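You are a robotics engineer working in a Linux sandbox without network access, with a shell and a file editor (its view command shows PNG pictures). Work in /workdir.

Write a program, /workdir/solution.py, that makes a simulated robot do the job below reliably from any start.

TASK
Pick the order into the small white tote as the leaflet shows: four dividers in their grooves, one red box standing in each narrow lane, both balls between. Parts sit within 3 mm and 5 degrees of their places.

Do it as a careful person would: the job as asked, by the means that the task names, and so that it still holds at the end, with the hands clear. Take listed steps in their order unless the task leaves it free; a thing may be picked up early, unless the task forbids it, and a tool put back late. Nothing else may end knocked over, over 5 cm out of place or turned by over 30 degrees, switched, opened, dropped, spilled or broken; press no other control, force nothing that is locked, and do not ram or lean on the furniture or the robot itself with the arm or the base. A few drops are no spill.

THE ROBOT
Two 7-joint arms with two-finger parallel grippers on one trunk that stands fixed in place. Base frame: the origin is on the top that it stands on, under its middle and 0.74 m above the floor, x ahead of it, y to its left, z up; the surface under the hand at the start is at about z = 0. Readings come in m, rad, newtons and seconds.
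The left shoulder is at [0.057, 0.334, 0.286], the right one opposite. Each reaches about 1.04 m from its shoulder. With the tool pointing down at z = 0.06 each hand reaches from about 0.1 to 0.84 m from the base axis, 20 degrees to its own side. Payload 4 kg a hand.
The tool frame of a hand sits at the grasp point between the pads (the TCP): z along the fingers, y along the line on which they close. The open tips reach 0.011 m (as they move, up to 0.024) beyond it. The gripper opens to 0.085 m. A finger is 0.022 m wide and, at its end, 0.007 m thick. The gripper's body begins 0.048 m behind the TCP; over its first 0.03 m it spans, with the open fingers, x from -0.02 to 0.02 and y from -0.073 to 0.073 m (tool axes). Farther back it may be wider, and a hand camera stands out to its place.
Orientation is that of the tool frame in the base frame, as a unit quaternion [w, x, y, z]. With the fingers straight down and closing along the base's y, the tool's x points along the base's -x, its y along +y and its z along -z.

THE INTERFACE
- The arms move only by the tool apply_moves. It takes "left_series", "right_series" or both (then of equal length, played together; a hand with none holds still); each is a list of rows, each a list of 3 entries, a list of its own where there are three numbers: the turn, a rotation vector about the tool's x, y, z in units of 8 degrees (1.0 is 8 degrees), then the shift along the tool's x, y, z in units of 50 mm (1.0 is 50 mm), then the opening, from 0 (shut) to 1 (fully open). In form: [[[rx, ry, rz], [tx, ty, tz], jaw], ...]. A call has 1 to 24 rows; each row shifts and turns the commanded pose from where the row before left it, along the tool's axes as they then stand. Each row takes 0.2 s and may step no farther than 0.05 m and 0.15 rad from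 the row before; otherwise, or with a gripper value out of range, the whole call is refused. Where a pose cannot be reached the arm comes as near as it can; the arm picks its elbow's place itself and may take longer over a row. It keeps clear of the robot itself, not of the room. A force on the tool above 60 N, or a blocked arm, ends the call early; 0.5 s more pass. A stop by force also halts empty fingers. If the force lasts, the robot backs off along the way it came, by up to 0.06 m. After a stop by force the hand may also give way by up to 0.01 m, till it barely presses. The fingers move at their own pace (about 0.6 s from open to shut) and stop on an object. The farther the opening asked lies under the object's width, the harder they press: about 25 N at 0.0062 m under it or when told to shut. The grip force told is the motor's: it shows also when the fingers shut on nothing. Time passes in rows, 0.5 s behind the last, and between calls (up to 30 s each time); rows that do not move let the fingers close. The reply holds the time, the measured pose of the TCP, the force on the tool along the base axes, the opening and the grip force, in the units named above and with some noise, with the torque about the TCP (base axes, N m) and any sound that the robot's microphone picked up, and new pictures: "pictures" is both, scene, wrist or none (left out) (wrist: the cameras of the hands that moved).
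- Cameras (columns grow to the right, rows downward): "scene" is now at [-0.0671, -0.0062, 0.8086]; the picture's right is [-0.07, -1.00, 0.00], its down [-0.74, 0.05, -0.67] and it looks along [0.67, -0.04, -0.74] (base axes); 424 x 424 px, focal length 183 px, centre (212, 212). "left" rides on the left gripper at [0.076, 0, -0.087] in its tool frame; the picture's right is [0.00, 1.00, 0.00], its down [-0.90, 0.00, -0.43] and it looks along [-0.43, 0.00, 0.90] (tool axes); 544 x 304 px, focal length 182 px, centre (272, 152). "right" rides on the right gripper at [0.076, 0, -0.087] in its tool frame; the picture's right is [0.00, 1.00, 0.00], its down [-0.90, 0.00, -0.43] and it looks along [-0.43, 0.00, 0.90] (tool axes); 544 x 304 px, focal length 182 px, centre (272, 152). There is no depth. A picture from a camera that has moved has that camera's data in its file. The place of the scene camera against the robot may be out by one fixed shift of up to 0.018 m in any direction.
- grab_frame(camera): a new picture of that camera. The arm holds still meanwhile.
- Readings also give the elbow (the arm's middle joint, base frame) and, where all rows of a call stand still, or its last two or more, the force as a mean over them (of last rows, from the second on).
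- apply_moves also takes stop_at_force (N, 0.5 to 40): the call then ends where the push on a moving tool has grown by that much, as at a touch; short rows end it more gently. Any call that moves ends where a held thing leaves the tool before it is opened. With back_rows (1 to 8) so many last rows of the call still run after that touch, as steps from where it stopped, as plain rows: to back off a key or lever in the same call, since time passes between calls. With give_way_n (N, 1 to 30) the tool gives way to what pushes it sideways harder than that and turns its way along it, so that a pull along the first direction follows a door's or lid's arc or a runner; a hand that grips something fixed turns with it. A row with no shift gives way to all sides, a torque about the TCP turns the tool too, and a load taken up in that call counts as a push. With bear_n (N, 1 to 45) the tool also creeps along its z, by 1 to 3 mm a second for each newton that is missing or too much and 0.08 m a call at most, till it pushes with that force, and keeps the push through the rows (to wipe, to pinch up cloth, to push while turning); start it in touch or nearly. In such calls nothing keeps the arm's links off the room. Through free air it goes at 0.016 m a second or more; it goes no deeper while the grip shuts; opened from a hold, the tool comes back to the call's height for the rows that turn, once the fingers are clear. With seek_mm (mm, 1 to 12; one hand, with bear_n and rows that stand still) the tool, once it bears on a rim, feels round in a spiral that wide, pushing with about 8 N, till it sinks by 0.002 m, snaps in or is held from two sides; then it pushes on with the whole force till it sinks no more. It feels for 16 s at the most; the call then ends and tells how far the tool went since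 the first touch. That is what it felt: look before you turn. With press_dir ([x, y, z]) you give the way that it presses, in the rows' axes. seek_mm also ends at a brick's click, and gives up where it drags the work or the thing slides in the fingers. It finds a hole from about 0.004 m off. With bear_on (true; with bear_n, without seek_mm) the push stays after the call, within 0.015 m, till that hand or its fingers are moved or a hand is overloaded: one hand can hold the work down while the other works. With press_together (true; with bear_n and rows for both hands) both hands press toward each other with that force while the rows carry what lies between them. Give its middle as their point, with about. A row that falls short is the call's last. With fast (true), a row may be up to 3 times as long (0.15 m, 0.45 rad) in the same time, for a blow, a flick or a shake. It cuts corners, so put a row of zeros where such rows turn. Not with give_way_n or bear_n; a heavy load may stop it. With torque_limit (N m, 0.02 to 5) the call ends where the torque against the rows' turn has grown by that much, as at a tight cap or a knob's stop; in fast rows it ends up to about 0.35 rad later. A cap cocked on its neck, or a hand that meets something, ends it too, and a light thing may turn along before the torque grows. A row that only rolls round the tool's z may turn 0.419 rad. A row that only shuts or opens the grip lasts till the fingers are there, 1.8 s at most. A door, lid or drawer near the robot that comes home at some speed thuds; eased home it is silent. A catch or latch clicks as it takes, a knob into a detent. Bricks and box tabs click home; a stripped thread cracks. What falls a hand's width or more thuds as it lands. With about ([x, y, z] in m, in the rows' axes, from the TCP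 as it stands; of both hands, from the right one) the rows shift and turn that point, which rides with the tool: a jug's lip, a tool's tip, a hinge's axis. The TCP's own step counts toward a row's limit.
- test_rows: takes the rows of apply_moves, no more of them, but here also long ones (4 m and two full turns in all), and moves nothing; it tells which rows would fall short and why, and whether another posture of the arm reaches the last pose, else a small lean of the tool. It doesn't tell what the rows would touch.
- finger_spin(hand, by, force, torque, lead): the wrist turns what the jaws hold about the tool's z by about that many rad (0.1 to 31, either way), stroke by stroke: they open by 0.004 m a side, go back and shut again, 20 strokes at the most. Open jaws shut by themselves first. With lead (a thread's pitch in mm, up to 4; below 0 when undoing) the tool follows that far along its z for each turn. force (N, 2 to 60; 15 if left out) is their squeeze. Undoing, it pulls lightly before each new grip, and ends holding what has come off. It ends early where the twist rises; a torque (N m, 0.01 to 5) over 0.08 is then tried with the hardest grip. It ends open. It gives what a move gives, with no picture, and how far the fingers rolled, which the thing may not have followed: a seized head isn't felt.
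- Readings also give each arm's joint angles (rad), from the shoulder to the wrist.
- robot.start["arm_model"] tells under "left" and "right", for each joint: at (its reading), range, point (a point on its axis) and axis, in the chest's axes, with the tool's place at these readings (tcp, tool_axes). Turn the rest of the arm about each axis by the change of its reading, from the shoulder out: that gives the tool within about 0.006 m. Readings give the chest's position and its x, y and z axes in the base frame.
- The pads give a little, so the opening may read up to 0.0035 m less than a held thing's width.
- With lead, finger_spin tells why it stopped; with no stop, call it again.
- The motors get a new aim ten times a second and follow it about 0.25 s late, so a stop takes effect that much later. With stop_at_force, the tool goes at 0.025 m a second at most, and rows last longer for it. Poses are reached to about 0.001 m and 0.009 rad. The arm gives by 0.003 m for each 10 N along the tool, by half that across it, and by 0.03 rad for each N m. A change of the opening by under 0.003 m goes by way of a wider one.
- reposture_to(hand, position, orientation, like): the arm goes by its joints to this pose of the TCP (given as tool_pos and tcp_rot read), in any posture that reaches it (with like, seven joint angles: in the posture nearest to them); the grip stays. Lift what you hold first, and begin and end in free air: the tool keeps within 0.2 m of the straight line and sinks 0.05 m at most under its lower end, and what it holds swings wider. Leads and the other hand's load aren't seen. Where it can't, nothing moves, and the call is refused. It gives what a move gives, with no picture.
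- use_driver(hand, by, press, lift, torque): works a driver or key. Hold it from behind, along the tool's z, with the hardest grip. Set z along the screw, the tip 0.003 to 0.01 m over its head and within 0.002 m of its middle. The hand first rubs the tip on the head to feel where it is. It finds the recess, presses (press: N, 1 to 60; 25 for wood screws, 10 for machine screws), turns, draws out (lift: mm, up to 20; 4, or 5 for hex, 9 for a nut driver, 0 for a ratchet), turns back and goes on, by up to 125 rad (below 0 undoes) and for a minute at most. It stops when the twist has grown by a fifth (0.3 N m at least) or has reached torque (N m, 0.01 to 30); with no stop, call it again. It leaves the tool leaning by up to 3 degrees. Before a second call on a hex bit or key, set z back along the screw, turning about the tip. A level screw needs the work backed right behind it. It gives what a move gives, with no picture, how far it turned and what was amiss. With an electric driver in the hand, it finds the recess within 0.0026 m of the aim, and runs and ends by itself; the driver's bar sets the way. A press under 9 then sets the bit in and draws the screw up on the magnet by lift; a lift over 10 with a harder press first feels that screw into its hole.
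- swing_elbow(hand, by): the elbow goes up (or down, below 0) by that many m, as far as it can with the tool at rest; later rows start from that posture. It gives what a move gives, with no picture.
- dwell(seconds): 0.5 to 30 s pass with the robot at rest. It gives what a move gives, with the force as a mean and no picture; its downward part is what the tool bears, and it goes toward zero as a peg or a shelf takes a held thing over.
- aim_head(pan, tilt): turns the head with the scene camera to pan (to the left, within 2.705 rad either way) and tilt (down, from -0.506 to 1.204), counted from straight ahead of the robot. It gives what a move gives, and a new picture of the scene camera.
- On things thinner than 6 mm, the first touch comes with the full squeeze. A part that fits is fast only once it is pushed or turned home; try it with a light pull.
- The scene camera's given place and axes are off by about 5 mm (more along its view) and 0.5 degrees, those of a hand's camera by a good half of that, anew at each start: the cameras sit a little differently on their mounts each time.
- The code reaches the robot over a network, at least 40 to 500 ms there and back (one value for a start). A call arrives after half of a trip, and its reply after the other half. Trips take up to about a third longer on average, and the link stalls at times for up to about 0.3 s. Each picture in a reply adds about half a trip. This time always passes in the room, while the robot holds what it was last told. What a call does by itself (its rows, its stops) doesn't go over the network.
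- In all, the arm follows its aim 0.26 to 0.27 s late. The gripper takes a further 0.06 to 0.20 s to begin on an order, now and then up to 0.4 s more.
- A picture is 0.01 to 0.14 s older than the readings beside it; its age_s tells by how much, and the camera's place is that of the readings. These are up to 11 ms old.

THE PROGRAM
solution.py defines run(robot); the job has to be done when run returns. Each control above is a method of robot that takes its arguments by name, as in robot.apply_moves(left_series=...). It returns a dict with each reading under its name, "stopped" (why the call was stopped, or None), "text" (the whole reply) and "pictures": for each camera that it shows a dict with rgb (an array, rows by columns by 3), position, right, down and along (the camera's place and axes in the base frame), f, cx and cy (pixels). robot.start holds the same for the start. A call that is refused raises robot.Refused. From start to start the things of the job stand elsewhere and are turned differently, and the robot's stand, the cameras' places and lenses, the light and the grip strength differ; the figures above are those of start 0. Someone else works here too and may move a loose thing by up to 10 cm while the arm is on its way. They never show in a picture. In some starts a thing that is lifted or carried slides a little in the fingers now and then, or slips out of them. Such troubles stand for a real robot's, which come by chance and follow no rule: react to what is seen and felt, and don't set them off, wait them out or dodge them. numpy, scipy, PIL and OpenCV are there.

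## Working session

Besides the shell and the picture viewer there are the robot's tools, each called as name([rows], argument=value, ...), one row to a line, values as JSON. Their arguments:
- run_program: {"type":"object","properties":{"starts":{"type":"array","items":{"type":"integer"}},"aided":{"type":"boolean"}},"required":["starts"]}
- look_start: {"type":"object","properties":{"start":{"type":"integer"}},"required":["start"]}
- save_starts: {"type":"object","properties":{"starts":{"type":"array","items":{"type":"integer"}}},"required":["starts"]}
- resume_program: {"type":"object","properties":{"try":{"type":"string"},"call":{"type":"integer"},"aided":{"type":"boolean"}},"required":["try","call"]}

Start 0 reads:
time_s: 0.0
left_tool_pos: [0.405, 0.218, 0.28]
left_tcp_rot: [0.0, 0.0, 1.0, 0.0]
left_force: [-0.1, 0.4, -0.1]
left_ft_torque: [0.01, -0.03, -0.03]
left_grip_width: 0.0852
left_grasp_force: 0.1
left_joint angles: [-0.609, 0.428, -1.29, 1.744, 0.426, 1.299, 2.365]
left_elbow: [0.1906, 0.4335, 0.6715]
right_tool_pos: [0.5019, -0.2085, 0.2952]
right_tcp_rot: [0.0, 0.0, 1.0, 0.0]
right_force: [0.1, -0.3, -0.6]
right_ft_torque: [0.02, -0.01, -0.03]
right_grip_width: 0.085
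right_grasp_force: 0.0
right_joint angles: [-0.309, 0.536, -0.96, 1.414, 0.436, 1.417, 2.492]
right_elbow: [0.2573, -0.4017, 0.6505]
chest position: [-0.0002, -0.0, 0.2858]
chest axes: [[1.0, 0.0004, 0.0], [-0.0004, 1.0, 0.0], [0.0, 0.0, 1.0]]
head pan, tilt: [-0.066, 0.838]
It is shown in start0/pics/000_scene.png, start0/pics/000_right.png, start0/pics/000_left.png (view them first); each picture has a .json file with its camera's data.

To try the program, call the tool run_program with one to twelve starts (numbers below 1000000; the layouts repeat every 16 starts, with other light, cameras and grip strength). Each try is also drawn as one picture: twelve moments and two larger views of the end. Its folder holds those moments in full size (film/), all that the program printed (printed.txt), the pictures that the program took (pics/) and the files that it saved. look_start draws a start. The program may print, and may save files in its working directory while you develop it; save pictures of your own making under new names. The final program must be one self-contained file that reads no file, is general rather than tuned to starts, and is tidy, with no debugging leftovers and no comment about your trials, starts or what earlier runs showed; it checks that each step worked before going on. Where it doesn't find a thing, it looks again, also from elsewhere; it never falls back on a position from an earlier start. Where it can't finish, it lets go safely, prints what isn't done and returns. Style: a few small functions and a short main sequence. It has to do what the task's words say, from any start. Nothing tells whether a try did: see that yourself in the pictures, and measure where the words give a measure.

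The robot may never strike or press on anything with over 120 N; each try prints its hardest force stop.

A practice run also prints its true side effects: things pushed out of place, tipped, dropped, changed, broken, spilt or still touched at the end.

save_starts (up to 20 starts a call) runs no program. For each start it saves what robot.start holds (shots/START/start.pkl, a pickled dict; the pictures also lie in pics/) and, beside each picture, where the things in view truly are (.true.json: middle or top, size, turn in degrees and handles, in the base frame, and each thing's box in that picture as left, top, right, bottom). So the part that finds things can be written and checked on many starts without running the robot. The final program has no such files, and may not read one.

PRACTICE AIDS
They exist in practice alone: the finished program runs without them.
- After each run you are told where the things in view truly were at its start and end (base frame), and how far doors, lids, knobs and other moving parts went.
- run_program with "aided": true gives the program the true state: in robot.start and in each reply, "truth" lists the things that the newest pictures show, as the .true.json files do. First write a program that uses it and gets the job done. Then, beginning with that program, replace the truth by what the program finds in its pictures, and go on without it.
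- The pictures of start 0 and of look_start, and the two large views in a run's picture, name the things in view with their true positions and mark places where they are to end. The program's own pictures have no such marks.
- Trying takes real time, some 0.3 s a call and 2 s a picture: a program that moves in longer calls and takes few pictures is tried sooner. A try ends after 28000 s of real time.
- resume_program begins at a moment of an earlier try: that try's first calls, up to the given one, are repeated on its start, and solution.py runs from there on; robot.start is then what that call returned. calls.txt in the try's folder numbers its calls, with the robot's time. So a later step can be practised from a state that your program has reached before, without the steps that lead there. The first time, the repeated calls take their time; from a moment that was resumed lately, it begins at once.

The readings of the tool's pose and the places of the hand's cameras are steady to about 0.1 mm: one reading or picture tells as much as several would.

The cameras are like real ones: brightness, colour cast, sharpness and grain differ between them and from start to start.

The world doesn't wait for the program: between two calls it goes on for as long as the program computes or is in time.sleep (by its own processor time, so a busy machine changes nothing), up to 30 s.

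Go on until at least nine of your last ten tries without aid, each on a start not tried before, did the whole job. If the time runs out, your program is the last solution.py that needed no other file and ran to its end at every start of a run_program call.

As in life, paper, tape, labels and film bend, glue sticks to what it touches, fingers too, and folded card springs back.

```bash
cd /workdir; ls -laR . | head -50; cat start0/pics/*.json; nproc; free -g; python3 -c "import sys, numpy, scipy, cv2, PIL; print(sys.version, numpy.__version__, scipy.__version__, cv2.__version__, PIL.__version__)"
```

```text
.:
total 16
drwxr-xr-x  4 agent agent 4096 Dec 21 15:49 .
drwxr-xr-x 22 root  root  4096 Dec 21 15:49 ..
drwxr-xr-x  2 agent agent 4096 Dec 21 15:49 pics
drwxr-xr-x  3 agent agent 4096 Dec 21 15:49 start0

./pics:
total 8
drwxr-xr-x 2 agent agent 4096 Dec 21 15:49 .
drwxr-xr-x 4 agent agent 4096 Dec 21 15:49 ..

./start0:
total 12
drwxr-xr-x 3 agent agent 4096 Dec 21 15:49 .
drwxr-xr-x 4 agent agent 4096 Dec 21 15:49 ..
drwxr-xr-x 2 agent agent 4096 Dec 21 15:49 pics

./start0/pics:
total 732
drwxr-xr-x 2 agent agent   4096 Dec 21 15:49 .
drwxr-xr-x 3 agent agent   4096 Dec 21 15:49 ..
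-rw-r--r-- 1 agent agent    194 Jan  1  1970 000_left.json
-rw-r--r-- 1 agent agent 235218 Jan  1  1970 000_left.png
-rw-r--r-- 1 agent agent    194 Jan  1  1970 000_right.json
-rw-r--r-- 1 agent agent 233050 Jan  1  1970 000_right.png
-rw-r--r-- 1 agent agent    200 Jan  1  1970 000_scene.json
-rw-r--r-- 1 agent agent 257766 Jan  1  1970 000_scene.png
{"position": [0.329, 0.2186, 0.3667], "right": [-0.0005, 1.0, 0.0001], "down": [0.9024, 0.0005, 0.4311], "along": [0.4311, 0.0003, -0.9024], "f": 181.7, "cx": 272.0, "cy": 152.0, "age_s": 0.017}{"position": [0.4264, -0.2083, 0.3828], "right": [-0.0005, 1.0, -0.0], "down": [0.9024, 0.0005, 0.4309], "along": [0.4309, 0.0003, -0.9024], "f": 181.7, "cx": 272.0, "cy": 152.0, "age_s": 0.042}{"position": [-0.0671, -0.0062, 0.8086], "right": [-0.0658, -0.9978, 0.0], "down": [-0.7421, 0.0489, -0.6685], "along": [0.6671, -0.044, -0.7437], "f": 183.0, "cx": 212.0, "cy": 212.0, "age_s": 0.027}2
               total        used        free      shared  buff/cache   available
Mem:               3           0           3           0           0           3
Swap:              0           0           0
3.13.15 (main, Aug  5 2026, 12:25:43) [GCC 15.3.0] 2.3.5 1.16.1 4.12.0 12.3.0
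```

View /workdir/start0/pics/000_scene.png

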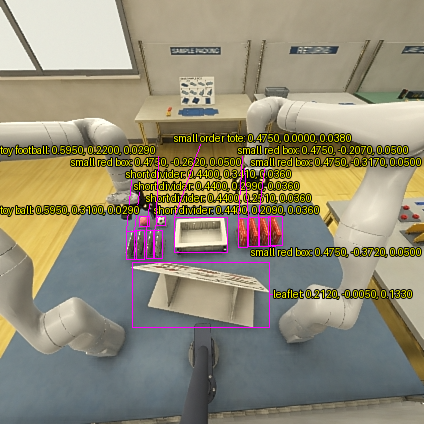

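View /workdir/start0/pics/000_right.png

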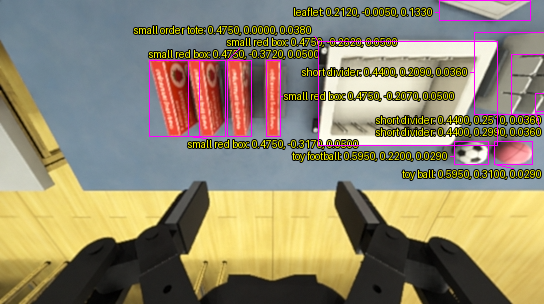

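View /workdir/start0/pics/000_left.png

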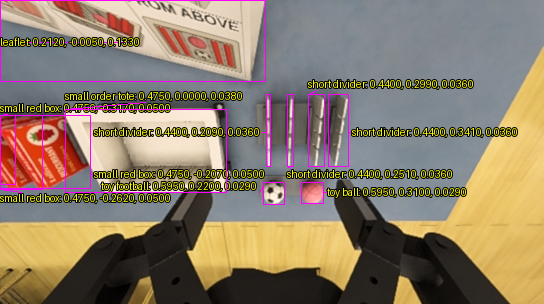

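save_starts(starts=[0,1,2,3,4,5,6,7,8,9,10,11,12,13,14,15])

```text
shots/0: start.pkl, pics/000_scene.true.json, pics/000_right.true.json, pics/000_left.true.json
shots/1: start.pkl, pics/000_scene.true.json, pics/000_right.true.json, pics/000_left.true.json
shots/2: start.pkl, pics/000_scene.true.json, pics/000_right.true.json, pics/000_left.true.json
shots/3: start.pkl, pics/000_scene.true.json, pics/000_right.true.json, pics/000_left.true.json
shots/4: start.pkl, pics/000_scene.true.json, pics/000_right.true.json, pics/000_left.true.json
shots/5: start.pkl, pics/000_scene.true.json, pics/000_right.true.json, pics/000_left.true.json
shots/6: start.pkl, pics/000_scene.true.json, pics/000_right.true.json, pics/000_left.true.json
shots/7: start.pkl, pics/000_scene.true.json, pics/000_right.true.json, pics/000_left.true.json
shots/8: start.pkl, pics/000_scene.true.json, pics/000_right.true.json, pics/000_left.true.json
shots/9: start.pkl, pics/000_scene.true.json, pics/000_right.true.json, pics/000_left.true.json
shots/10: start.pkl, pics/000_scene.true.json, pics/000_right.true.json, pics/000_left.true.json
shots/11: start.pkl, pics/000_scene.true.json, pics/000_right.true.json, pics/000_left.true.json
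shots/12: start.pkl, pics/000_scene.true.json, pics/000_right.true.json, pics/000_left.true.json
shots/13: start.pkl, pics/000_scene.true.json, pics/000_right.true.json, pics/000_left.true.json
shots/14: start.pkl, pics/000_scene.true.json, pics/000_right.true.json, pics/000_left.true.json
shots/15: start.pkl, pics/000_scene.true.json, pics/000_right.true.json, pics/000_left.true.json
```

look_start(start=1)

```text
time_s: 0.0
left_tool_pos: [0.3853, 0.2513, 0.3725]
left_tcp_rot: [0.0, 0.0, 1.0, 0.0]
left_force: [-0.3, 0.1, 0.4]
left_ft_torque: [0.0, 0.01, 0.05]
left_grip_width: 0.0854
left_grasp_force: 0.1
left_joint angles: [-0.063, 0.061, -0.319, 1.588, 0.019, 1.494, 2.885]
left_elbow: [0.0846, 0.3368, 0.7084]
right_tool_pos: [0.3751, -0.0287, 0.3638]
right_tcp_rot: [0.0, 0.0, 1.0, 0.0]
right_force: [0.1, -0.6, -0.3]
right_ft_torque: [0.02, 0.0, -0.03]
right_grip_width: 0.0853
right_grasp_force: 0.0
right_joint angles: [0.761, 0.293, 0.002, 1.325, 0.0, 1.522, 2.382]
right_elbow: [0.1522, -0.2495, 0.6888]
chest position: [0.0001, 0.0001, 0.2858]
chest axes: [[1.0, 0.0, 0.0], [0.0, 1.0, 0.0], [0.0, 0.0, 1.0]]
head pan, tilt: [0.129, 0.92]
pictures: runs/002_start1/pics/000_scene.png, runs/002_start1/pics/000_right.png, runs/002_start1/pics/000_left.png
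```

```bash
cd /workdir; ls -R shots/0 runs; for c in scene left right; do cat shots/0/pics/000_$c.true.json; echo; echo; done; python3 -c "
import pickle
s=pickle.load(open('shots/0/start.pkl','rb'))
for k,v in s.items():
    if k=='pictures':
        for c,p in v.items(): print(c,{a:(b if a!='rgb' else b.shape) for a,b in p.items()})
    else: print(k,repr(v))
"
```

```text
runs:
002_start1

runs/002_start1:
pics

runs/002_start1/pics:
000_left.json
000_left.png
000_right.json
000_right.png
000_scene.json
000_scene.png

shots/0:
pics
start.pkl

shots/0/pics:
000_left.json
000_left.png
000_left.true.json
000_right.json
000_right.png
000_right.true.json
000_scene.json
000_scene.png
000_scene.true.json
{"time_s": 0.0, "things": [{"name": "short divider", "centre": [0.44, 0.209, 0.036], "size": [0.003, 0.124, 0.062], "yaw": 90.0, "tilt": 3, "foot_top_z": [0.005, 0.067], "box": [154, 230, 162, 258]}, {"name": "short divider", "centre": [0.44, 0.251, 0.036], "size": [0.003, 0.124, 0.062], "yaw": 90.0, "tilt": 3, "foot_top_z": [0.005, 0.067], "box": [146, 230, 153, 258]}, {"name": "short divider", "centre": [0.44, 0.299, 0.036], "size": [0.003, 0.124, 0.062], "yaw": 90.0, "tilt": 3, "foot_top_z": [0.005, 0.067], "box": [134, 230, 144, 259]}, {"name": "short divider", "centre": [0.44, 0.341, 0.036], "size": [0.003, 0.124, 0.062], "yaw": 90.0, "tilt": 3, "foot_top_z": [0.005, 0.067], "box": [126, 231, 136, 259]}, {"name": "small red box", "centre": [0.475, -0.372, 0.05], "size": [0.115, 0.09, 0.02], "yaw": -180.0, "tilt": 90, "foot_top_z": [0.005, 0.095], "box": [268, 216, 282, 245]}, {"name": "small red box", "centre": [0.475, -0.317, 0.05], "size": [0.115, 0.09, 0.02], "yaw": -180.0, "tilt": 90, "foot_top_z": [0.005, 0.095], "box": [258, 217, 270, 246]}, {"name": "small red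 box", "centre": [0.475, -0.262, 0.05], "size": [0.115, 0.09, 0.02], "yaw": -180.0, "tilt": 90, "foot_top_z": [0.005, 0.095], "box": [248, 217, 259, 246]}, {"name": "small red box", "centre": [0.475, -0.207, 0.05], "size": [0.115, 0.09, 0.02], "yaw": -180.0, "tilt": 90, "foot_top_z": [0.005, 0.095], "box": [238, 218, 247, 247]}, {"name": "toy football", "centre": [0.595, 0.22, 0.029], "size": [0.05, 0.05, 0.05], "yaw": 100.0, "tilt": 46, "foot_top_z": [-0.012, 0.071], "box": [156, 216, 165, 225]}, {"name": "toy ball", "centre": [0.595, 0.31, 0.029], "size": [0.05, 0.05, 0.05], "yaw": 100.0, "tilt": 46, "foot_top_z": [-0.012, 0.071], "box": [139, 216, 149, 226]}, {"name": "small order tote", "centre": [0.475, 0.0, 0.038], "size": [0.247, 0.166, 0.075], "yaw": 90.0, "tilt": 0, "foot_top_z": [0.0, 0.075], "box": [174, 217, 227, 252]}, {"name": "leaflet", "centre": [0.212, -0.005, 0.133], "size": [0.42, 0.193, 0.265], "yaw": 77.0, "tilt": 0, "foot_top_z": [0.0, 0.265], "box": [132, 262, 269, 327]}]}

{"time_s": 0.0, "things": [{"name": "short divider", "centre": [0.44, 0.209, 0.036], "size": [0.003, 0.124, 0.062], "yaw": 90.0, "tilt": 3, "foot_top_z": [0.005, 0.067], "box": [266, 94, 270, 166]}, {"name": "short divider", "centre": [0.44, 0.251, 0.036], "size": [0.003, 0.124, 0.062], "yaw": 90.0, "tilt": 3, "foot_top_z": [0.005, 0.067], "box": [287, 94, 293, 166]}, {"name": "short divider", "centre": [0.44, 0.299, 0.036], "size": [0.003, 0.124, 0.062], "yaw": 90.0, "tilt": 3, "foot_top_z": [0.005, 0.067], "box": [308, 94, 324, 166]}, {"name": "short divider", "centre": [0.44, 0.341, 0.036], "size": [0.003, 0.124, 0.062], "yaw": 90.0, "tilt": 3, "foot_top_z": [0.005, 0.067], "box": [328, 94, 348, 166]}, {"name": "small red box", "centre": [0.475, -0.372, 0.05], "size": [0.115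, 0.09, 0.02], "yaw": -180.0, "tilt": 90, "foot_top_z": [0.005, 0.095]}, {"name": "small red box", "centre": [0.475, -0.317, 0.05], "size": [0.115, 0.09, 0.02], "yaw": -180.0, "tilt": 90, "foot_top_z": [0.005, 0.095], "box": [0, 115, 15, 184]}, {"name": "small red box", "centre": [0.475, -0.262, 0.05], "size": [0.115, 0.09, 0.02], "yaw": -180.0, "tilt": 90, "foot_top_z": [0.005, 0.095], "box": [0, 115, 42, 189]}, {"name": "small red box", "centre": [0.475, -0.207, 0.05], "size": [0.115, 0.09, 0.02], "yaw": -180.0, "tilt": 90, "foot_top_z": [0.005, 0.095], "box": [0, 115, 90, 188]}, {"name": "toy football", "centre": [0.595, 0.22, 0.029], "size": [0.05, 0.05, 0.05], "yaw": 100.0, "tilt": 46, "foot_top_z": [-0.012, 0.071], "box": [263, 182, 284, 204]}, {"name": "toy ball", "centre": [0.595, 0.31, 0.029], "size": [0.05, 0.05, 0.05], "yaw": 100.0, "tilt": 46, "foot_top_z": [-0.012, 0.071], "box": [301, 182, 323, 203]}, {"name": "small order tote", "centre": [0.475, 0.0, 0.038], "size": [0.247, 0.166, 0.075], "yaw": 90.0, "tilt": 0, "foot_top_z": [0.0, 0.075], "box": [65, 109, 226, 192]}, {"name": "leaflet", "centre": [0.212, -0.005, 0.133], "size": [0.42, 0.193, 0.265], "yaw": 77.0, "tilt": 0, "foot_top_z": [0.0, 0.265], "box": [0, 0, 265, 81]}]}

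{"time_s": 0.0, "things": [{"name": "short divider", "centre": [0.44, 0.209, 0.036], "size": [0.003, 0.124, 0.062], "yaw": 90.0, "tilt": 3, "foot_top_z": [0.005, 0.067], "box": [474, 32, 544, 114]}, {"name": "short divider", "centre": [0.44, 0.251, 0.036], "size": [0.003, 0.124, 0.062], "yaw": 90.0, "tilt": 3, "foot_top_z": [0.005, 0.067], "box": [511, 54, 544, 114]}, {"name": "short divider", "centre": [0.44, 0.299, 0.036], "size": [0.003, 0.124, 0.062], "yaw": 90.0, "tilt": 3, "foot_top_z": [0.005, 0.067], "box": [535, 93, 544, 111]}, {"name": "short divider", "centre": [0.44, 0.341, 0.036], "size": [0.003, 0.124, 0.062], "yaw": 90.0, "tilt": 3, "foot_top_z": [0.005, 0.067]}, {"name": "small red box", "centre": [0.475, -0.372, 0.05], "size": [0.115, 0.09, 0.02], "yaw": -180.0, "tilt": 90, "foot_top_z": [0.005, 0.095], "box": [149, 60, 199, 136]}, {"name": "small red box", "centre": [0.475, -0.317, 0.05], "size": [0.115, 0.09, 0.02], "yaw": -180.0, "tilt": 90, "foot_top_z": [0.005, 0.095], "box": [188, 60, 225, 136]}, {"name": "small red box", "centre": [0.475, -0.262, 0.05], "size": [0.115, 0.09, 0.02], "yaw": -180.0, "tilt": 90, "foot_top_z": [0.005, 0.095], "box": [227, 60, 251, 136]}, {"name": "small red box", "centre": [0.475, -0.207, 0.05], "size": [0.115, 0.09, 0.02], "yaw": -180.0, "tilt": 90, "foot_top_z": [0.005, 0.095], "box": [266, 60, 280, 136]}, {"name": "toy football", "centre": [0.595, 0.22, 0.029], "size": [0.05, 0.05, 0.05], "yaw": 100.0, "tilt": 46, "foot_top_z": [-0.012, 0.071], "box": [454, 141, 488, 164]}, {"name": "toy ball", "centre": [0.595, 0.31, 0.029], "size": [0.05, 0.05, 0.05], "yaw": 100.0, "tilt": 46, "foot_top_z": [-0.012, 0.071], "box": [494, 141, 532, 164]}, {"name": "small order tote", "centre": [0.475, 0.0, 0.038], "size": [0.247, 0.166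, 0.075], "yaw": 90.0, "tilt": 0, "foot_top_z": [0.0, 0.075], "box": [318, 41, 497, 145]}, {"name": "leaflet", "centre": [0.212, -0.005, 0.133], "size": [0.42, 0.193, 0.265], "yaw": 77.0, "tilt": 0, "foot_top_z": [0.0, 0.265], "box": [439, 0, 530, 20]}]}

stopped None
text 'time_s: 0.0\nleft_tool_pos: [0.405, 0.218, 0.28]\nleft_tcp_rot: [0.0, 0.0, 1.0, 0.0]\nleft_force: [-0.1, 0.4, -0.1]\nleft_ft_torque: [0.01, -0.03, -0.03]\nleft_grip_width: 0.0852\nleft_grasp_force: 0.1\nleft_joint angles: [-0.609, 0.428, -1.29, 1.744, 0.426, 1.299, 2.365]\nleft_elbow: [0.1906, 0.4335, 0.6715]\nright_tool_pos: [0.5019, -0.2085, 0.2952]\nright_tcp_rot: [0.0, 0.0, 1.0, 0.0]\nright_force: [0.1, -0.3, -0.6]\nright_ft_torque: [0.02, -0.01, -0.03]\nright_grip_width: 0.085\nright_grasp_force: 0.0\nright_joint angles: [-0.309, 0.536, -0.96, 1.414, 0.436, 1.417, 2.492]\nright_elbow: [0.2573, -0.4017, 0.6505]\nchest position: [-0.0002, -0.0, 0.2858]\nchest axes: [[1.0, 0.0004, 0.0], [-0.0004, 1.0, 0.0], [0.0, 0.0, 1.0]]\nhead pan, tilt: [-0.066, 0.838]'
time_s 0.0
left_tool_pos [0.405, 0.218, 0.28]
left_tcp_rot [0.0, 0.0, 1.0, 0.0]
left_force [-0.1, 0.4, -0.1]
left_ft_torque [0.01, -0.03, -0.03]
left_grip_width 0.0852
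left_grasp_force 0.1
left_joint angles [-0.609, 0.428, -1.29, 1.744, 0.426, 1.299, 2.365]
left_elbow [0.1906, 0.4335, 0.6715]
right_tool_pos [0.5019, -0.2085, 0.2952]
right_tcp_rot [0.0, 0.0, 1.0, 0.0]
right_force [0.1, -0.3, -0.6]
right_ft_torque [0.02, -0.01, -0.03]
right_grip_width 0.085
right_grasp_force 0.0
right_joint angles [-0.309, 0.536, -0.96, 1.414, 0.436, 1.417, 2.492]
right_elbow [0.2573, -0.4017, 0.6505]
chest position [-0.0002, -0.0, 0.2858]
chest axes [[1.0, 0.0004, 0.0], [-0.0004, 1.0, 0.0], [0.0, 0.0, 1.0]]
head pan, tilt [-0.066, 0.838]
scene {'position': array([-0.0671, -0.0062,  0.8086]), 'right': array([-0.0658, -0.9978,  0.    ]), 'down': array([-0.7421,  0.0489, -0.6685]), 'along': array([ 0.6671, -0.044 , -0.7437]), 'f': 183.0, 'cx': 212.0, 'cy': 212.0, 'age_s': 0.027, 'rgb': (424, 424, 3)}
right {'position': array([ 0.4264, -0.2083,  0.3828]), 'right': array([-5.e-04,  1.e+00, -0.e+00]), 'down': array([9.024e-01, 5.000e-04, 4.309e-01]), 'along': array([ 4.309e-01,  3.000e-04, -9.024e-01]), 'f': 181.7, 'cx': 272.0, 'cy': 152.0, 'age_s': 0.042, 'rgb': (304, 544, 3)}
left {'position': array([0.329 , 0.2186, 0.3667]), 'right': array([-5.e-04,  1.e+00,  1.e-04]), 'down': array([9.024e-01, 5.000e-04, 4.311e-01]), 'along': array([ 4.311e-01,  3.000e-04, -9.024e-01]), 'f': 181.7, 'cx': 272.0, 'cy': 152.0, 'age_s': 0.017, 'rgb': (304, 544, 3)}
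arm_model {'left': {'at': [-0.60912, 0.42761, -1.29032, 1.74289, 0.42673, 1.2987, 2.36457], 'range': [[-3.05433, 3.05433], [-2.19911, 2.19911], [-3.05433, 3.05433], [0.03491, 2.53073], [-3.05433, 3.05433], [-2.04204, 2.04204], [-3.05433, 3.05433]], 'point': [[0.06, 0.33, -0.1283], [0.0569, 0.3344, 0.0], [0.1248, 0.3895, 0.1915], [0.1928, 0.4348, 0.3855], [0.3324, 0.2895, 0.332], [0.4051, 0.2179, 0.3035], [0.405, 0.2178, 0.136]], 'axis': [[0.0, 0.0, -1.0], [-0.5722, 0.8201, 0.0], [0.34, 0.2373, 0.91], [0.5588, 0.7274, -0.3984], [0.687, -0.6751, -0.2689], [0.7009, 0.7133, 0.0002], [0.0001, 0.0002, -1.0]], 'slides': [False, False, False, False, False, False, False], 'tcp': [0.405, 0.2178, -0.006], 'tool_axes': [[-1.0, -0.0003, -0.0001], [-0.0003, 1.0, 0.0002], [0.0001, 0.0002, -1.0]]}, 'right': {'at': [-0.30945, 0.53512, -0.95923, 1.41284, 0.43616, 1.41633, 2.49303], 'range': [[-3.05433, 3.05433], [-2.19911, 2.19911], [-3.05433, 3.05433], [0.03491, 2.53073], [-3.05433, 3.05433], [-2.04204, 2.04204], [-3.05433, 3.05433]], 'point': [[0.06, -0.33, -0.1283], [0.0584, -0.3351, 0.0], [0.1586, -0.3739, 0.181], [0.2576, -0.4017, 0.3646], [0.4185, -0.2723, 0.3353], [0.5018, -0.2089, 0.319], [0.5017, -0.2088, 0.1515]], 'axis': [[0.0, 0.0, 1.0], [0.3045, 0.9525, 0.0], [-0.4857, 0.1553, -0.8602], [-0.4961, 0.7613, 0.4175], [-0.7872, -0.5973, 0.1538], [-0.6044, 0.7967, 0.0001], [0.0001, -0.0001, 1.0]], 'slides': [False, False, False, False, False, False, False], 'tcp': [0.5017, -0.2088, 0.0095], 'tool_axes': [[-1.0, -0.0005, 0.0001], [-0.0005, 1.0, 0.0001], [-0.0001, 0.0001, -1.0]]}}
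```

View /workdir/runs/002_start1/pics/000_scene.png

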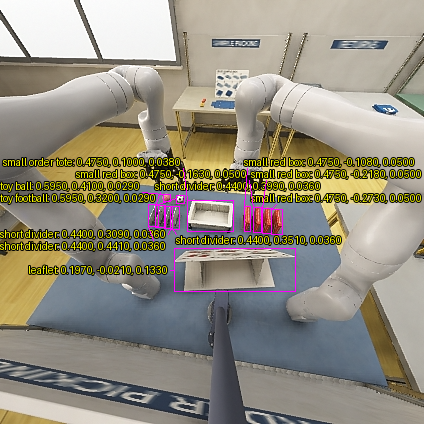

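```bash
cd /workdir; python3 -c "
import json,pickle
for s in range(16):
    t=json.load(open(f'shots/{s}/pics/000_scene.true.json'))['things']
    st=pickle.load(open(f'shots/{s}/start.pkl','rb'))
    print(s, st['left_tool_pos'],st['right_tool_pos'],st['head pan, tilt'], st['pictures']['left']['f'],st['pictures']['scene']['f'], st['chest position'])
    for x in t: print('   ',x['name'],x['centre'],x['size'],x['yaw'],x['tilt'])
" | head -230
python3 -c "
from PIL import Image
W=Image.new('RGB',(424*4,424*4))
for s in range(16):
    W.paste(Image.open(f'/workdir/shots/{s}/pics/000_scene.png'),(424*(s%4),424*(s//4)))
W.save('/tmp/scenes.png')
for c in ['left','right']:
    W=Image.new('RGB',(544*3,304*6))
    for s in range(16):
        W.paste(Image.open(f'/workdir/shots/{s}/pics/000_{c}.png'),(544*(s%3),304*(s//3)))
    W.save(f'/tmp/{c}s.png')
"
```

```text
0 [0.405, 0.218, 0.28] [0.5019, -0.2085, 0.2952] [-0.066, 0.838] 181.7 183.0 [-0.0002, -0.0, 0.2858]
    short divider [0.44, 0.209, 0.036] [0.003, 0.124, 0.062] 90.0 3
    short divider [0.44, 0.251, 0.036] [0.003, 0.124, 0.062] 90.0 3
    short divider [0.44, 0.299, 0.036] [0.003, 0.124, 0.062] 90.0 3
    short divider [0.44, 0.341, 0.036] [0.003, 0.124, 0.062] 90.0 3
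    small red box [0.475, -0.372, 0.05] [0.115, 0.09, 0.02] -180.0 90
    small red box [0.475, -0.317, 0.05] [0.115, 0.09, 0.02] -180.0 90
    small red box [0.475, -0.262, 0.05] [0.115, 0.09, 0.02] -180.0 90
    small red box [0.475, -0.207, 0.05] [0.115, 0.09, 0.02] -180.0 90
    toy football [0.595, 0.22, 0.029] [0.05, 0.05, 0.05] 100.0 46
    toy ball [0.595, 0.31, 0.029] [0.05, 0.05, 0.05] 100.0 46
    small order tote [0.475, 0.0, 0.038] [0.247, 0.166, 0.075] 90.0 0
    leaflet [0.212, -0.005, 0.133] [0.42, 0.193, 0.265] 77.0 0
1 [0.3853, 0.2513, 0.3725] [0.3751, -0.0287, 0.3638] [0.129, 0.92] 181.7 159.8 [0.0001, 0.0001, 0.2858]
    short divider [0.44, 0.309, 0.036] [0.003, 0.124, 0.062] 90.0 3
    short divider [0.44, 0.351, 0.036] [0.003, 0.124, 0.062] 90.0 3
    short divider [0.44, 0.399, 0.036] [0.003, 0.124, 0.062] 90.0 3
    short divider [0.44, 0.441, 0.036] [0.003, 0.124, 0.062] 90.0 3
    small red box [0.475, -0.273, 0.05] [0.115, 0.09, 0.02] 180.0 90
    small red box [0.475, -0.218, 0.05] [0.115, 0.09, 0.02] 180.0 90
    small red box [0.475, -0.163, 0.05] [0.115, 0.09, 0.02] 180.0 90
    small red box [0.475, -0.108, 0.05] [0.115, 0.09, 0.02] 180.0 90
    toy football [0.595, 0.32, 0.029] [0.05, 0.05, 0.05] 100.0 46
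    toy ball [0.595, 0.41, 0.029] [0.05, 0.05, 0.05] 100.0 46
    leaflet [0.197, -0.021, 0.133] [0.42, 0.193, 0.265] 100.0 0
    small order tote [0.475, 0.1, 0.038] [0.247, 0.166, 0.075] 90.0 0
2 [0.3738, 0.2678, 0.3248] [0.4456, -0.1129, 0.2712] [0.124, 0.801] 181.7 188.7 [-0.0002, 0.0001, 0.2858]
    short divider [0.39, 0.259, 0.036] [0.003, 0.124, 0.062] 90.0 3
    short divider [0.39, 0.301, 0.036] [0.003, 0.124, 0.062] 90.0 3
    short divider [0.39, 0.349, 0.036] [0.003, 0.124, 0.062] 90.0 3
    short divider [0.39, 0.391, 0.036] [0.003, 0.124, 0.062] 90.0 3
    small red box [0.425, -0.322, 0.05] [0.115, 0.09, 0.02] -180.0 90
    small red box [0.425, -0.267, 0.05] [0.115, 0.09, 0.02] -180.0 90
    small red box [0.425, -0.212, 0.05] [0.115, 0.09, 0.02] -180.0 90
    small red box [0.425, -0.157, 0.05] [0.115, 0.09, 0.02] -180.0 90
    toy football [0.545, 0.27, 0.029] [0.05, 0.05, 0.05] 100.0 46
    toy ball [0.545, 0.36, 0.029] [0.05, 0.05, 0.05] 100.0 46
    small order tote [0.425, 0.05, 0.038] [0.247, 0.166, 0.075] 90.0 0
    leaflet [0.2, -0.04, 0.133] [0.42, 0.193, 0.265] 86.0 0
3 [0.534, 0.3566, 0.2794] [0.4426, -0.1244, 0.2824] [-0.012, 1.061] 181.7 211.9 [0.0002, -0.0, 0.2858]
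    short divider [0.39, 0.259, 0.036] [0.003, 0.124, 0.062] 90.0 3
    short divider [0.39, 0.301, 0.036] [0.003, 0.124, 0.062] 90.0 3
    short divider [0.39, 0.349, 0.036] [0.003, 0.124, 0.062] 90.0 3
    short divider [0.39, 0.391, 0.036] [0.003, 0.124, 0.062] 90.0 3
    small red box [0.425, -0.323, 0.05] [0.115, 0.09, 0.02] 180.0 90
    small red box [0.425, -0.268, 0.05] [0.115, 0.09, 0.02] 180.0 90
    small red box [0.425, -0.213, 0.05] [0.115, 0.09, 0.02] 180.0 90
    small red box [0.425, -0.158, 0.05] [0.115, 0.09, 0.02] 180.0 90
    toy football [0.545, 0.27, 0.029] [0.05, 0.05, 0.05] 100.0 46
    toy ball [0.545, 0.36, 0.029] [0.05, 0.05, 0.05] 100.0 46
    small order tote [0.425, 0.05, 0.038] [0.247, 0.166, 0.075] 90.0 0
    leaflet [0.195, -0.017, 0.133] [0.42, 0.193, 0.265] 81.0 0
4 [0.4105, 0.2073, 0.3129] [0.359, -0.1128, 0.3719] [-0.061, 0.86] 181.7 185.0 [0.0, -0.0, 0.2858]
    short divider [0.44, 0.209, 0.036] [0.003, 0.124, 0.062] 90.0 3
    short divider [0.44, 0.251, 0.036] [0.003, 0.124, 0.062] 90.0 3
    short divider [0.44, 0.299, 0.036] [0.003, 0.124, 0.062] 90.0 3
    short divider [0.44, 0.341, 0.036] [0.003, 0.124, 0.062] 90.0 3
    small red box [0.475, -0.372, 0.05] [0.115, 0.09, 0.02] -180.0 90
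    small red box [0.475, -0.317, 0.05] [0.115, 0.09, 0.02] -180.0 90
    small red box [0.475, -0.262, 0.05] [0.115, 0.09, 0.02] -180.0 90
    small red box [0.475, -0.207, 0.05] [0.115, 0.09, 0.02] -180.0 90
    toy football [0.595, 0.22, 0.029] [0.05, 0.05, 0.05] 100.0 46
    toy ball [0.595, 0.31, 0.029] [0.05, 0.05, 0.05] 100.0 46
    leaflet [0.21, -0.05, 0.133] [0.42, 0.193, 0.265] 93.0 0
    small order tote [0.475, 0.0, 0.038] [0.247, 0.166, 0.075] 90.0 0
5 [0.4804, 0.254, 0.2913] [0.4363, -0.1445, 0.3247] [0.15, 0.97] 181.7 162.7 [-0.0002, -0.0, 0.2857]
    short divider [0.44, 0.259, 0.036] [0.003, 0.124, 0.062] 90.0 3
    short divider [0.44, 0.301, 0.036] [0.003, 0.124, 0.062] 90.0 3
    short divider [0.44, 0.349, 0.036] [0.003, 0.124, 0.062] 90.0 3
    short divider [0.44, 0.391, 0.036] [0.003, 0.124, 0.062] 90.0 3
    small red box [0.475, -0.322, 0.05] [0.115, 0.09, 0.02] -180.0 90
    small red box [0.475, -0.267, 0.05] [0.115, 0.09, 0.02] -180.0 90
    small red box [0.475, -0.212, 0.05] [0.115, 0.09, 0.02] -180.0 90
    small red box [0.475, -0.157, 0.05] [0.115, 0.09, 0.02] -180.0 90
    toy football [0.595, 0.27, 0.029] [0.05, 0.05, 0.05] 100.0 46
    toy ball [0.595, 0.36, 0.029] [0.05, 0.05, 0.05] 100.0 46
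    small order tote [0.475, 0.05, 0.038] [0.247, 0.166, 0.075] 90.0 0
    leaflet [0.204, -0.017, 0.133] [0.42, 0.193, 0.265] 79.0 0
6 [0.4099, 0.5613, 0.3078] [0.3744, 0.0376, 0.3405] [0.461, 1.044] 181.7 161.2 [-0.0002, -0.0001, 0.2859]
    short divider [0.53, 0.402, 0.036] [0.003, 0.124, 0.062] 45.0 3
    short divider [0.559, 0.432, 0.036] [0.003, 0.124, 0.062] 45.0 3
    short divider [0.594, 0.466, 0.036] [0.003, 0.124, 0.062] 45.0 3
    short divider [0.623, 0.495, 0.036] [0.003, 0.124, 0.062] 45.0 3
    small red box [0.143, -0.034, 0.05] [0.115, 0.09, 0.02] 135.0 90
    small red box [0.182, 0.005, 0.05] [0.115, 0.09, 0.02] 135.0 90
    small red box [0.221, 0.044, 0.05] [0.115, 0.09, 0.02] 135.0 90
    small red box [0.26, 0.083, 0.05] [0.115, 0.09, 0.02] 135.0 90
    toy football [0.647, 0.3, 0.029] [0.05, 0.05, 0.05] 55.0 46
    toy ball [0.711, 0.364, 0.029] [0.05, 0.05, 0.05] 55.0 46
    leaflet [0.246, 0.54, 0.133] [0.42, 0.193, 0.265] 42.0 0
    small order tote [0.407, 0.23, 0.038] [0.247, 0.166, 0.075] 45.0 0
7 [0.4186, 0.3465, 0.2898] [0.4549, -0.0655, 0.3686] [0.227, 0.754] 181.7 183.7 [0.0001, 0.0001, 0.2859]
    short divider [0.44, 0.309, 0.036] [0.003, 0.124, 0.062] 90.0 3
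    short divider [0.44, 0.351, 0.036] [0.003, 0.124, 0.062] 90.0 3
    short divider [0.44, 0.399, 0.036] [0.003, 0.124, 0.062] 90.0 3
    short divider [0.44, 0.441, 0.036] [0.003, 0.124, 0.062] 90.0 3
    small red box [0.475, -0.272, 0.05] [0.115, 0.09, 0.02] -180.0 90
    small red box [0.475, -0.217, 0.05] [0.115, 0.09, 0.02] -180.0 90
    small red box [0.475, -0.162, 0.05] [0.115, 0.09, 0.02] -180.0 90
    small red box [0.475, -0.107, 0.05] [0.115, 0.09, 0.02] -180.0 90
    toy football [0.595, 0.32, 0.029] [0.05, 0.05, 0.05] 100.0 46
    toy ball [0.595, 0.41, 0.029] [0.05, 0.05, 0.05] 100.0 46
    small order tote [0.475, 0.1, 0.038] [0.247, 0.166, 0.075] 90.0 0
    leaflet [0.22, -0.01, 0.133] [0.42, 0.193, 0.265] 87.0 0
8 [0.4331, 0.1541, 0.355] [0.4335, -0.1532, 0.3356] [0.016, 0.831] 181.7 205.7 [0.0001, -0.0, 0.2859]
    short divider [0.44, 0.209, 0.036] [0.003, 0.124, 0.062] 90.0 3
    short divider [0.44, 0.251, 0.036] [0.003, 0.124, 0.062] 90.0 3
    short divider [0.44, 0.299, 0.036] [0.003, 0.124, 0.062] 90.0 3
    short divider [0.44, 0.341, 0.036] [0.003, 0.124, 0.062] 90.0 3
    small red box [0.475, -0.372, 0.05] [0.115, 0.09, 0.02] -180.0 90
    small red box [0.475, -0.317, 0.05] [0.115, 0.09, 0.02] -180.0 90
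    small red box [0.475, -0.262, 0.05] [0.115, 0.09, 0.02] -180.0 90
    small red box [0.475, -0.207, 0.05] [0.115, 0.09, 0.02] -180.0 90
    toy football [0.595, 0.22, 0.029] [0.05, 0.05, 0.05] 100.0 46
    toy ball [0.595, 0.31, 0.029] [0.05, 0.05, 0.05] 100.0 46
    small order tote [0.475, 0.0, 0.038] [0.247, 0.166, 0.075] 90.0 0
    leaflet [0.208, 0.033, 0.133] [0.42, 0.193, 0.265] 97.0 0
9 [0.3707, 0.272, 0.3666] [0.446, -0.111, 0.3179] [0.183, 0.897] 181.7 172.9 [-0.0001, -0.0002, 0.2857]
    short divider [0.44, 0.309, 0.036] [0.003, 0.124, 0.062] 90.0 3
    short divider [0.44, 0.351, 0.036] [0.003, 0.124, 0.062] 90.0 3
    short divider [0.44, 0.399, 0.036] [0.003, 0.124, 0.062] 90.0 3
    short divider [0.44, 0.441, 0.036] [0.003, 0.124, 0.062] 90.0 3
    small red box [0.475, -0.273, 0.05] [0.115, 0.09, 0.02] 180.0 90
    small red box [0.475, -0.218, 0.05] [0.115, 0.09, 0.02] 180.0 90
    small red box [0.475, -0.163, 0.05] [0.115, 0.09, 0.02] 180.0 90
    small red box [0.475, -0.108, 0.05] [0.115, 0.09, 0.02] 180.0 90
    toy football [0.595, 0.32, 0.029] [0.05, 0.05, 0.05] 100.0 46
    toy ball [0.595, 0.41, 0.029] [0.05, 0.05, 0.05] 100.0 46
    leaflet [0.215, -0.021, 0.133] [0.42, 0.193, 0.265] 108.0 0
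    small order tote [0.475, 0.1, 0.038] [0.247, 0.166, 0.075] 90.0 0
10 [0.4315, 0.3309, 0.3487] [0.4553, -0.0637, 0.2706] [0.086, 1.033] 181.7 211.3 [0.0001, -0.0001, 0.2857]
    short divider [0.44, 0.309, 0.036] [0.003, 0.124, 0.062] 90.0 3
    short divider [0.44, 0.351, 0.036] [0.003, 0.124, 0.062] 90.0 3
    short divider [0.44, 0.399, 0.036] [0.003, 0.124, 0.062] 90.0 3
    short divider [0.44, 0.441, 0.036] [0.003, 0.124, 0.062] 90.0 3
    small red box [0.475, -0.272, 0.05] [0.115, 0.09, 0.02] -180.0 90
    small red box [0.475, -0.217, 0.05] [0.115, 0.09, 0.02] -180.0 90
    small red box [0.475, -0.162, 0.05] [0.115, 0.09, 0.02] -180.0 90
    small red box [0.475, -0.107, 0.05] [0.115, 0.09, 0.02] -180.0 90
    toy football [0.595, 0.32, 0.029] [0.05, 0.05, 0.05] 100.0 46
    toy ball [0.595, 0.41, 0.029] [0.05, 0.05, 0.05] 100.0 46
    small order tote [0.475, 0.1, 0.038] [0.247, 0.166, 0.075] 90.0 0
    leaflet [0.197, -0.012, 0.133] [0.42, 0.193, 0.265] 102.0 0
11 [0.4115, 0.2049, 0.3418] [0.4425, -0.1242, 0.2807] [0.059, 0.773] 181.7 192.6 [0.0, -0.0001, 0.2857]
    short divider [0.44, 0.209, 0.036] [0.003, 0.124, 0.062] 90.0 3
    short divider [0.44, 0.251, 0.036] [0.003, 0.124, 0.062] 90.0 3
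    short divider [0.44, 0.299, 0.036] [0.003, 0.124, 0.062] 90.0 3
    short divider [0.44, 0.341, 0.036] [0.003, 0.124, 0.062] 90.0 3
    small red box [0.475, -0.373, 0.05] [0.115, 0.09, 0.02] 180.0 90
    small red box [0.475, -0.318, 0.05] [0.115, 0.09, 0.02] 180.0 90
    small red box [0.475, -0.263, 0.05] [0.115, 0.09, 0.02] 180.0 90
    small red box [0.475, -0.208, 0.05] [0.115, 0.09, 0.02] 180.0 90
    toy football [0.595, 0.22, 0.029] [0.05, 0.05, 0.05] 100.0 46
    toy ball [0.595, 0.31, 0.029] [0.05, 0.05, 0.05] 100.0 46
    small order tote [0.475, 0.0, 0.038] [0.247, 0.166, 0.075] 90.0 0
    leaflet [0.212, 0.048, 0.133] [0.42, 0.193, 0.265] 85.0 0
12 [0.4001, 0.2266, 0.3026] [0.3588, -0.112, 0.3603] [-0.079, 0.951] 181.7 161.8 [-0.0, -0.0001, 0.2857]
    short divider [0.44, 0.209, 0.036] [0.003, 0.124, 0.062] 90.0 3
    short divider [0.44, 0.251, 0.036] [0.003, 0.124, 0.062] 90.0 3
    short divider [0.44, 0.299, 0.036] [0.003, 0.124, 0.062] 90.0 3
    short divider [0.44, 0.341, 0.036] [0.003, 0.124, 0.062] 90.0 3
    small red box [0.475, -0.372, 0.05] [0.115, 0.09, 0.02] -180.0 90
    small red box [0.475, -0.317, 0.05] [0.115, 0.09, 0.02] -180.0 90
    small red box [0.475, -0.262, 0.05] [0.115, 0.09, 0.02] -180.0 90
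    small red box [0.475, -0.207, 0.05] [0.115, 0.09, 0.02] -180.0 90
    toy football [0.595, 0.22, 0.029] [0.05, 0.05, 0.05] 100.0 46
    toy ball [0.595, 0.31, 0.029] [0.05, 0.05, 0.05] 100.0 46
    leaflet [0.202, -0.014, 0.133] [0.42, 0.193, 0.265] 79.0 0
    small order tote [0.475, 0.0, 0.038] [0.247, 0.166, 0.075] 90.0 0
13 [0.4463, 0.1095, 0.2901] [0.4512, -0.3032, 0.3096] [-0.164, 0.892] 181.7 183.4 [0.0004, -0.0001, 0.2859]
    short divider [0.44, 0.109, 0.036] [0.003, 0.124, 0.062] 90.0 3
    short divider [0.44, 0.151, 0.036] [0.003, 0.124, 0.062] 90.0 3
    short divider [0.44, 0.199, 0.036] [0.003, 0.124, 0.062] 90.0 3
    short divider [0.44, 0.241, 0.036] [0.003, 0.124, 0.062] 90.0 3
    small red box [0.475, -0.472, 0.05] [0.115, 0.09, 0.02] -180.0 90
    small red box [0.475, -0.417, 0.05] [0.115, 0.09, 0.02] -180.0 90
    small red box [0.475, -0.362, 0.05] [0.115, 0.09, 0.02] -180.0 90
    small red box [0.475, -0.307, 0.05] [0.115, 0.09, 0.02] -180.0 90
    toy football [0.595, 0.12, 0.029] [0.05, 0.05, 0.05] 100.0 46
    toy ball [0.595, 0.21, 0.029] [0.05, 0.05, 0.05] 100.0 46
    leaflet [0.224, 0.022, 0.133] [0.42, 0.193, 0.265] 89.0 0
    small order tote [0.475, -0.1, 0.038] [0.247, 0.166, 0.075] 90.0 0
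14 [0.4603, 0.2892, 0.2725] [0.4478, -0.105, 0.2879] [0.244, 0.817] 181.7 172.4 [-0.0002, -0.0, 0.2858]
    short divider [0.44, 0.309, 0.036] [0.003, 0.124, 0.062] 90.0 3
    short divider [0.44, 0.351, 0.036] [0.003, 0.124, 0.062] 90.0 3
    short divider [0.44, 0.399, 0.036] [0.003, 0.124, 0.062] 90.0 3
    short divider [0.44, 0.441, 0.036] [0.003, 0.124, 0.062] 90.0 3
    small red box [0.475, -0.272, 0.05] [0.115, 0.09, 0.02] -180.0 90
    small red box [0.475, -0.217, 0.05] [0.115, 0.09, 0.02] -180.0 90
    small red box [0.475, -0.162, 0.05] [0.115, 0.09, 0.02] -180.0 90
    small red box [0.475, -0.107, 0.05] [0.115, 0.09, 0.02] -180.0 90
    toy football [0.595, 0.32, 0.029] [0.05, 0.05, 0.05] 100.0 46
    toy ball [0.595, 0.41, 0.029] [0.05, 0.05, 0.05] 100.0 46
    small order tote [0.475, 0.1, 0.038] [0.247, 0.166, 0.075] 90.0 0
    leaflet [0.214, 0.011, 0.133] [0.42, 0.193, 0.265] 85.0 0
15 [0.4375, 0.1416, 0.2986] [0.3785, -0.261, 0.352] [-0.161, 1.012] 181.7 158.6 [0.0, 0.0001, 0.2859]
    short divider [0.44, 0.109, 0.036] [0.003, 0.124, 0.062] 90.0 3
    short divider [0.44, 0.151, 0.036] [0.003, 0.124, 0.062] 90.0 3
    short divider [0.44, 0.199, 0.036] [0.003, 0.124, 0.062] 90.0 3
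    short divider [0.44, 0.241, 0.036] [0.003, 0.124, 0.062] 90.0 3
    small red box [0.475, -0.473, 0.05] [0.115, 0.09, 0.02] 180.0 90
    small red box [0.475, -0.418, 0.05] [0.115, 0.09, 0.02] 180.0 90
    small red box [0.475, -0.363, 0.05] [0.115, 0.09, 0.02] 180.0 90
    small red box [0.475, -0.308, 0.05] [0.115, 0.09, 0.02] 180.0 90
    toy football [0.595, 0.12, 0.029] [0.05, 0.05, 0.05] 100.0 46
    toy ball [0.595, 0.21, 0.029] [0.05, 0.05, 0.05] 100.0 46
    leaflet [0.208, 0.03, 0.133] [0.42, 0.193, 0.265] 80.0 0
    small order tote [0.475, -0.1, 0.038] [0.247, 0.166, 0.075] 90.0 0
```

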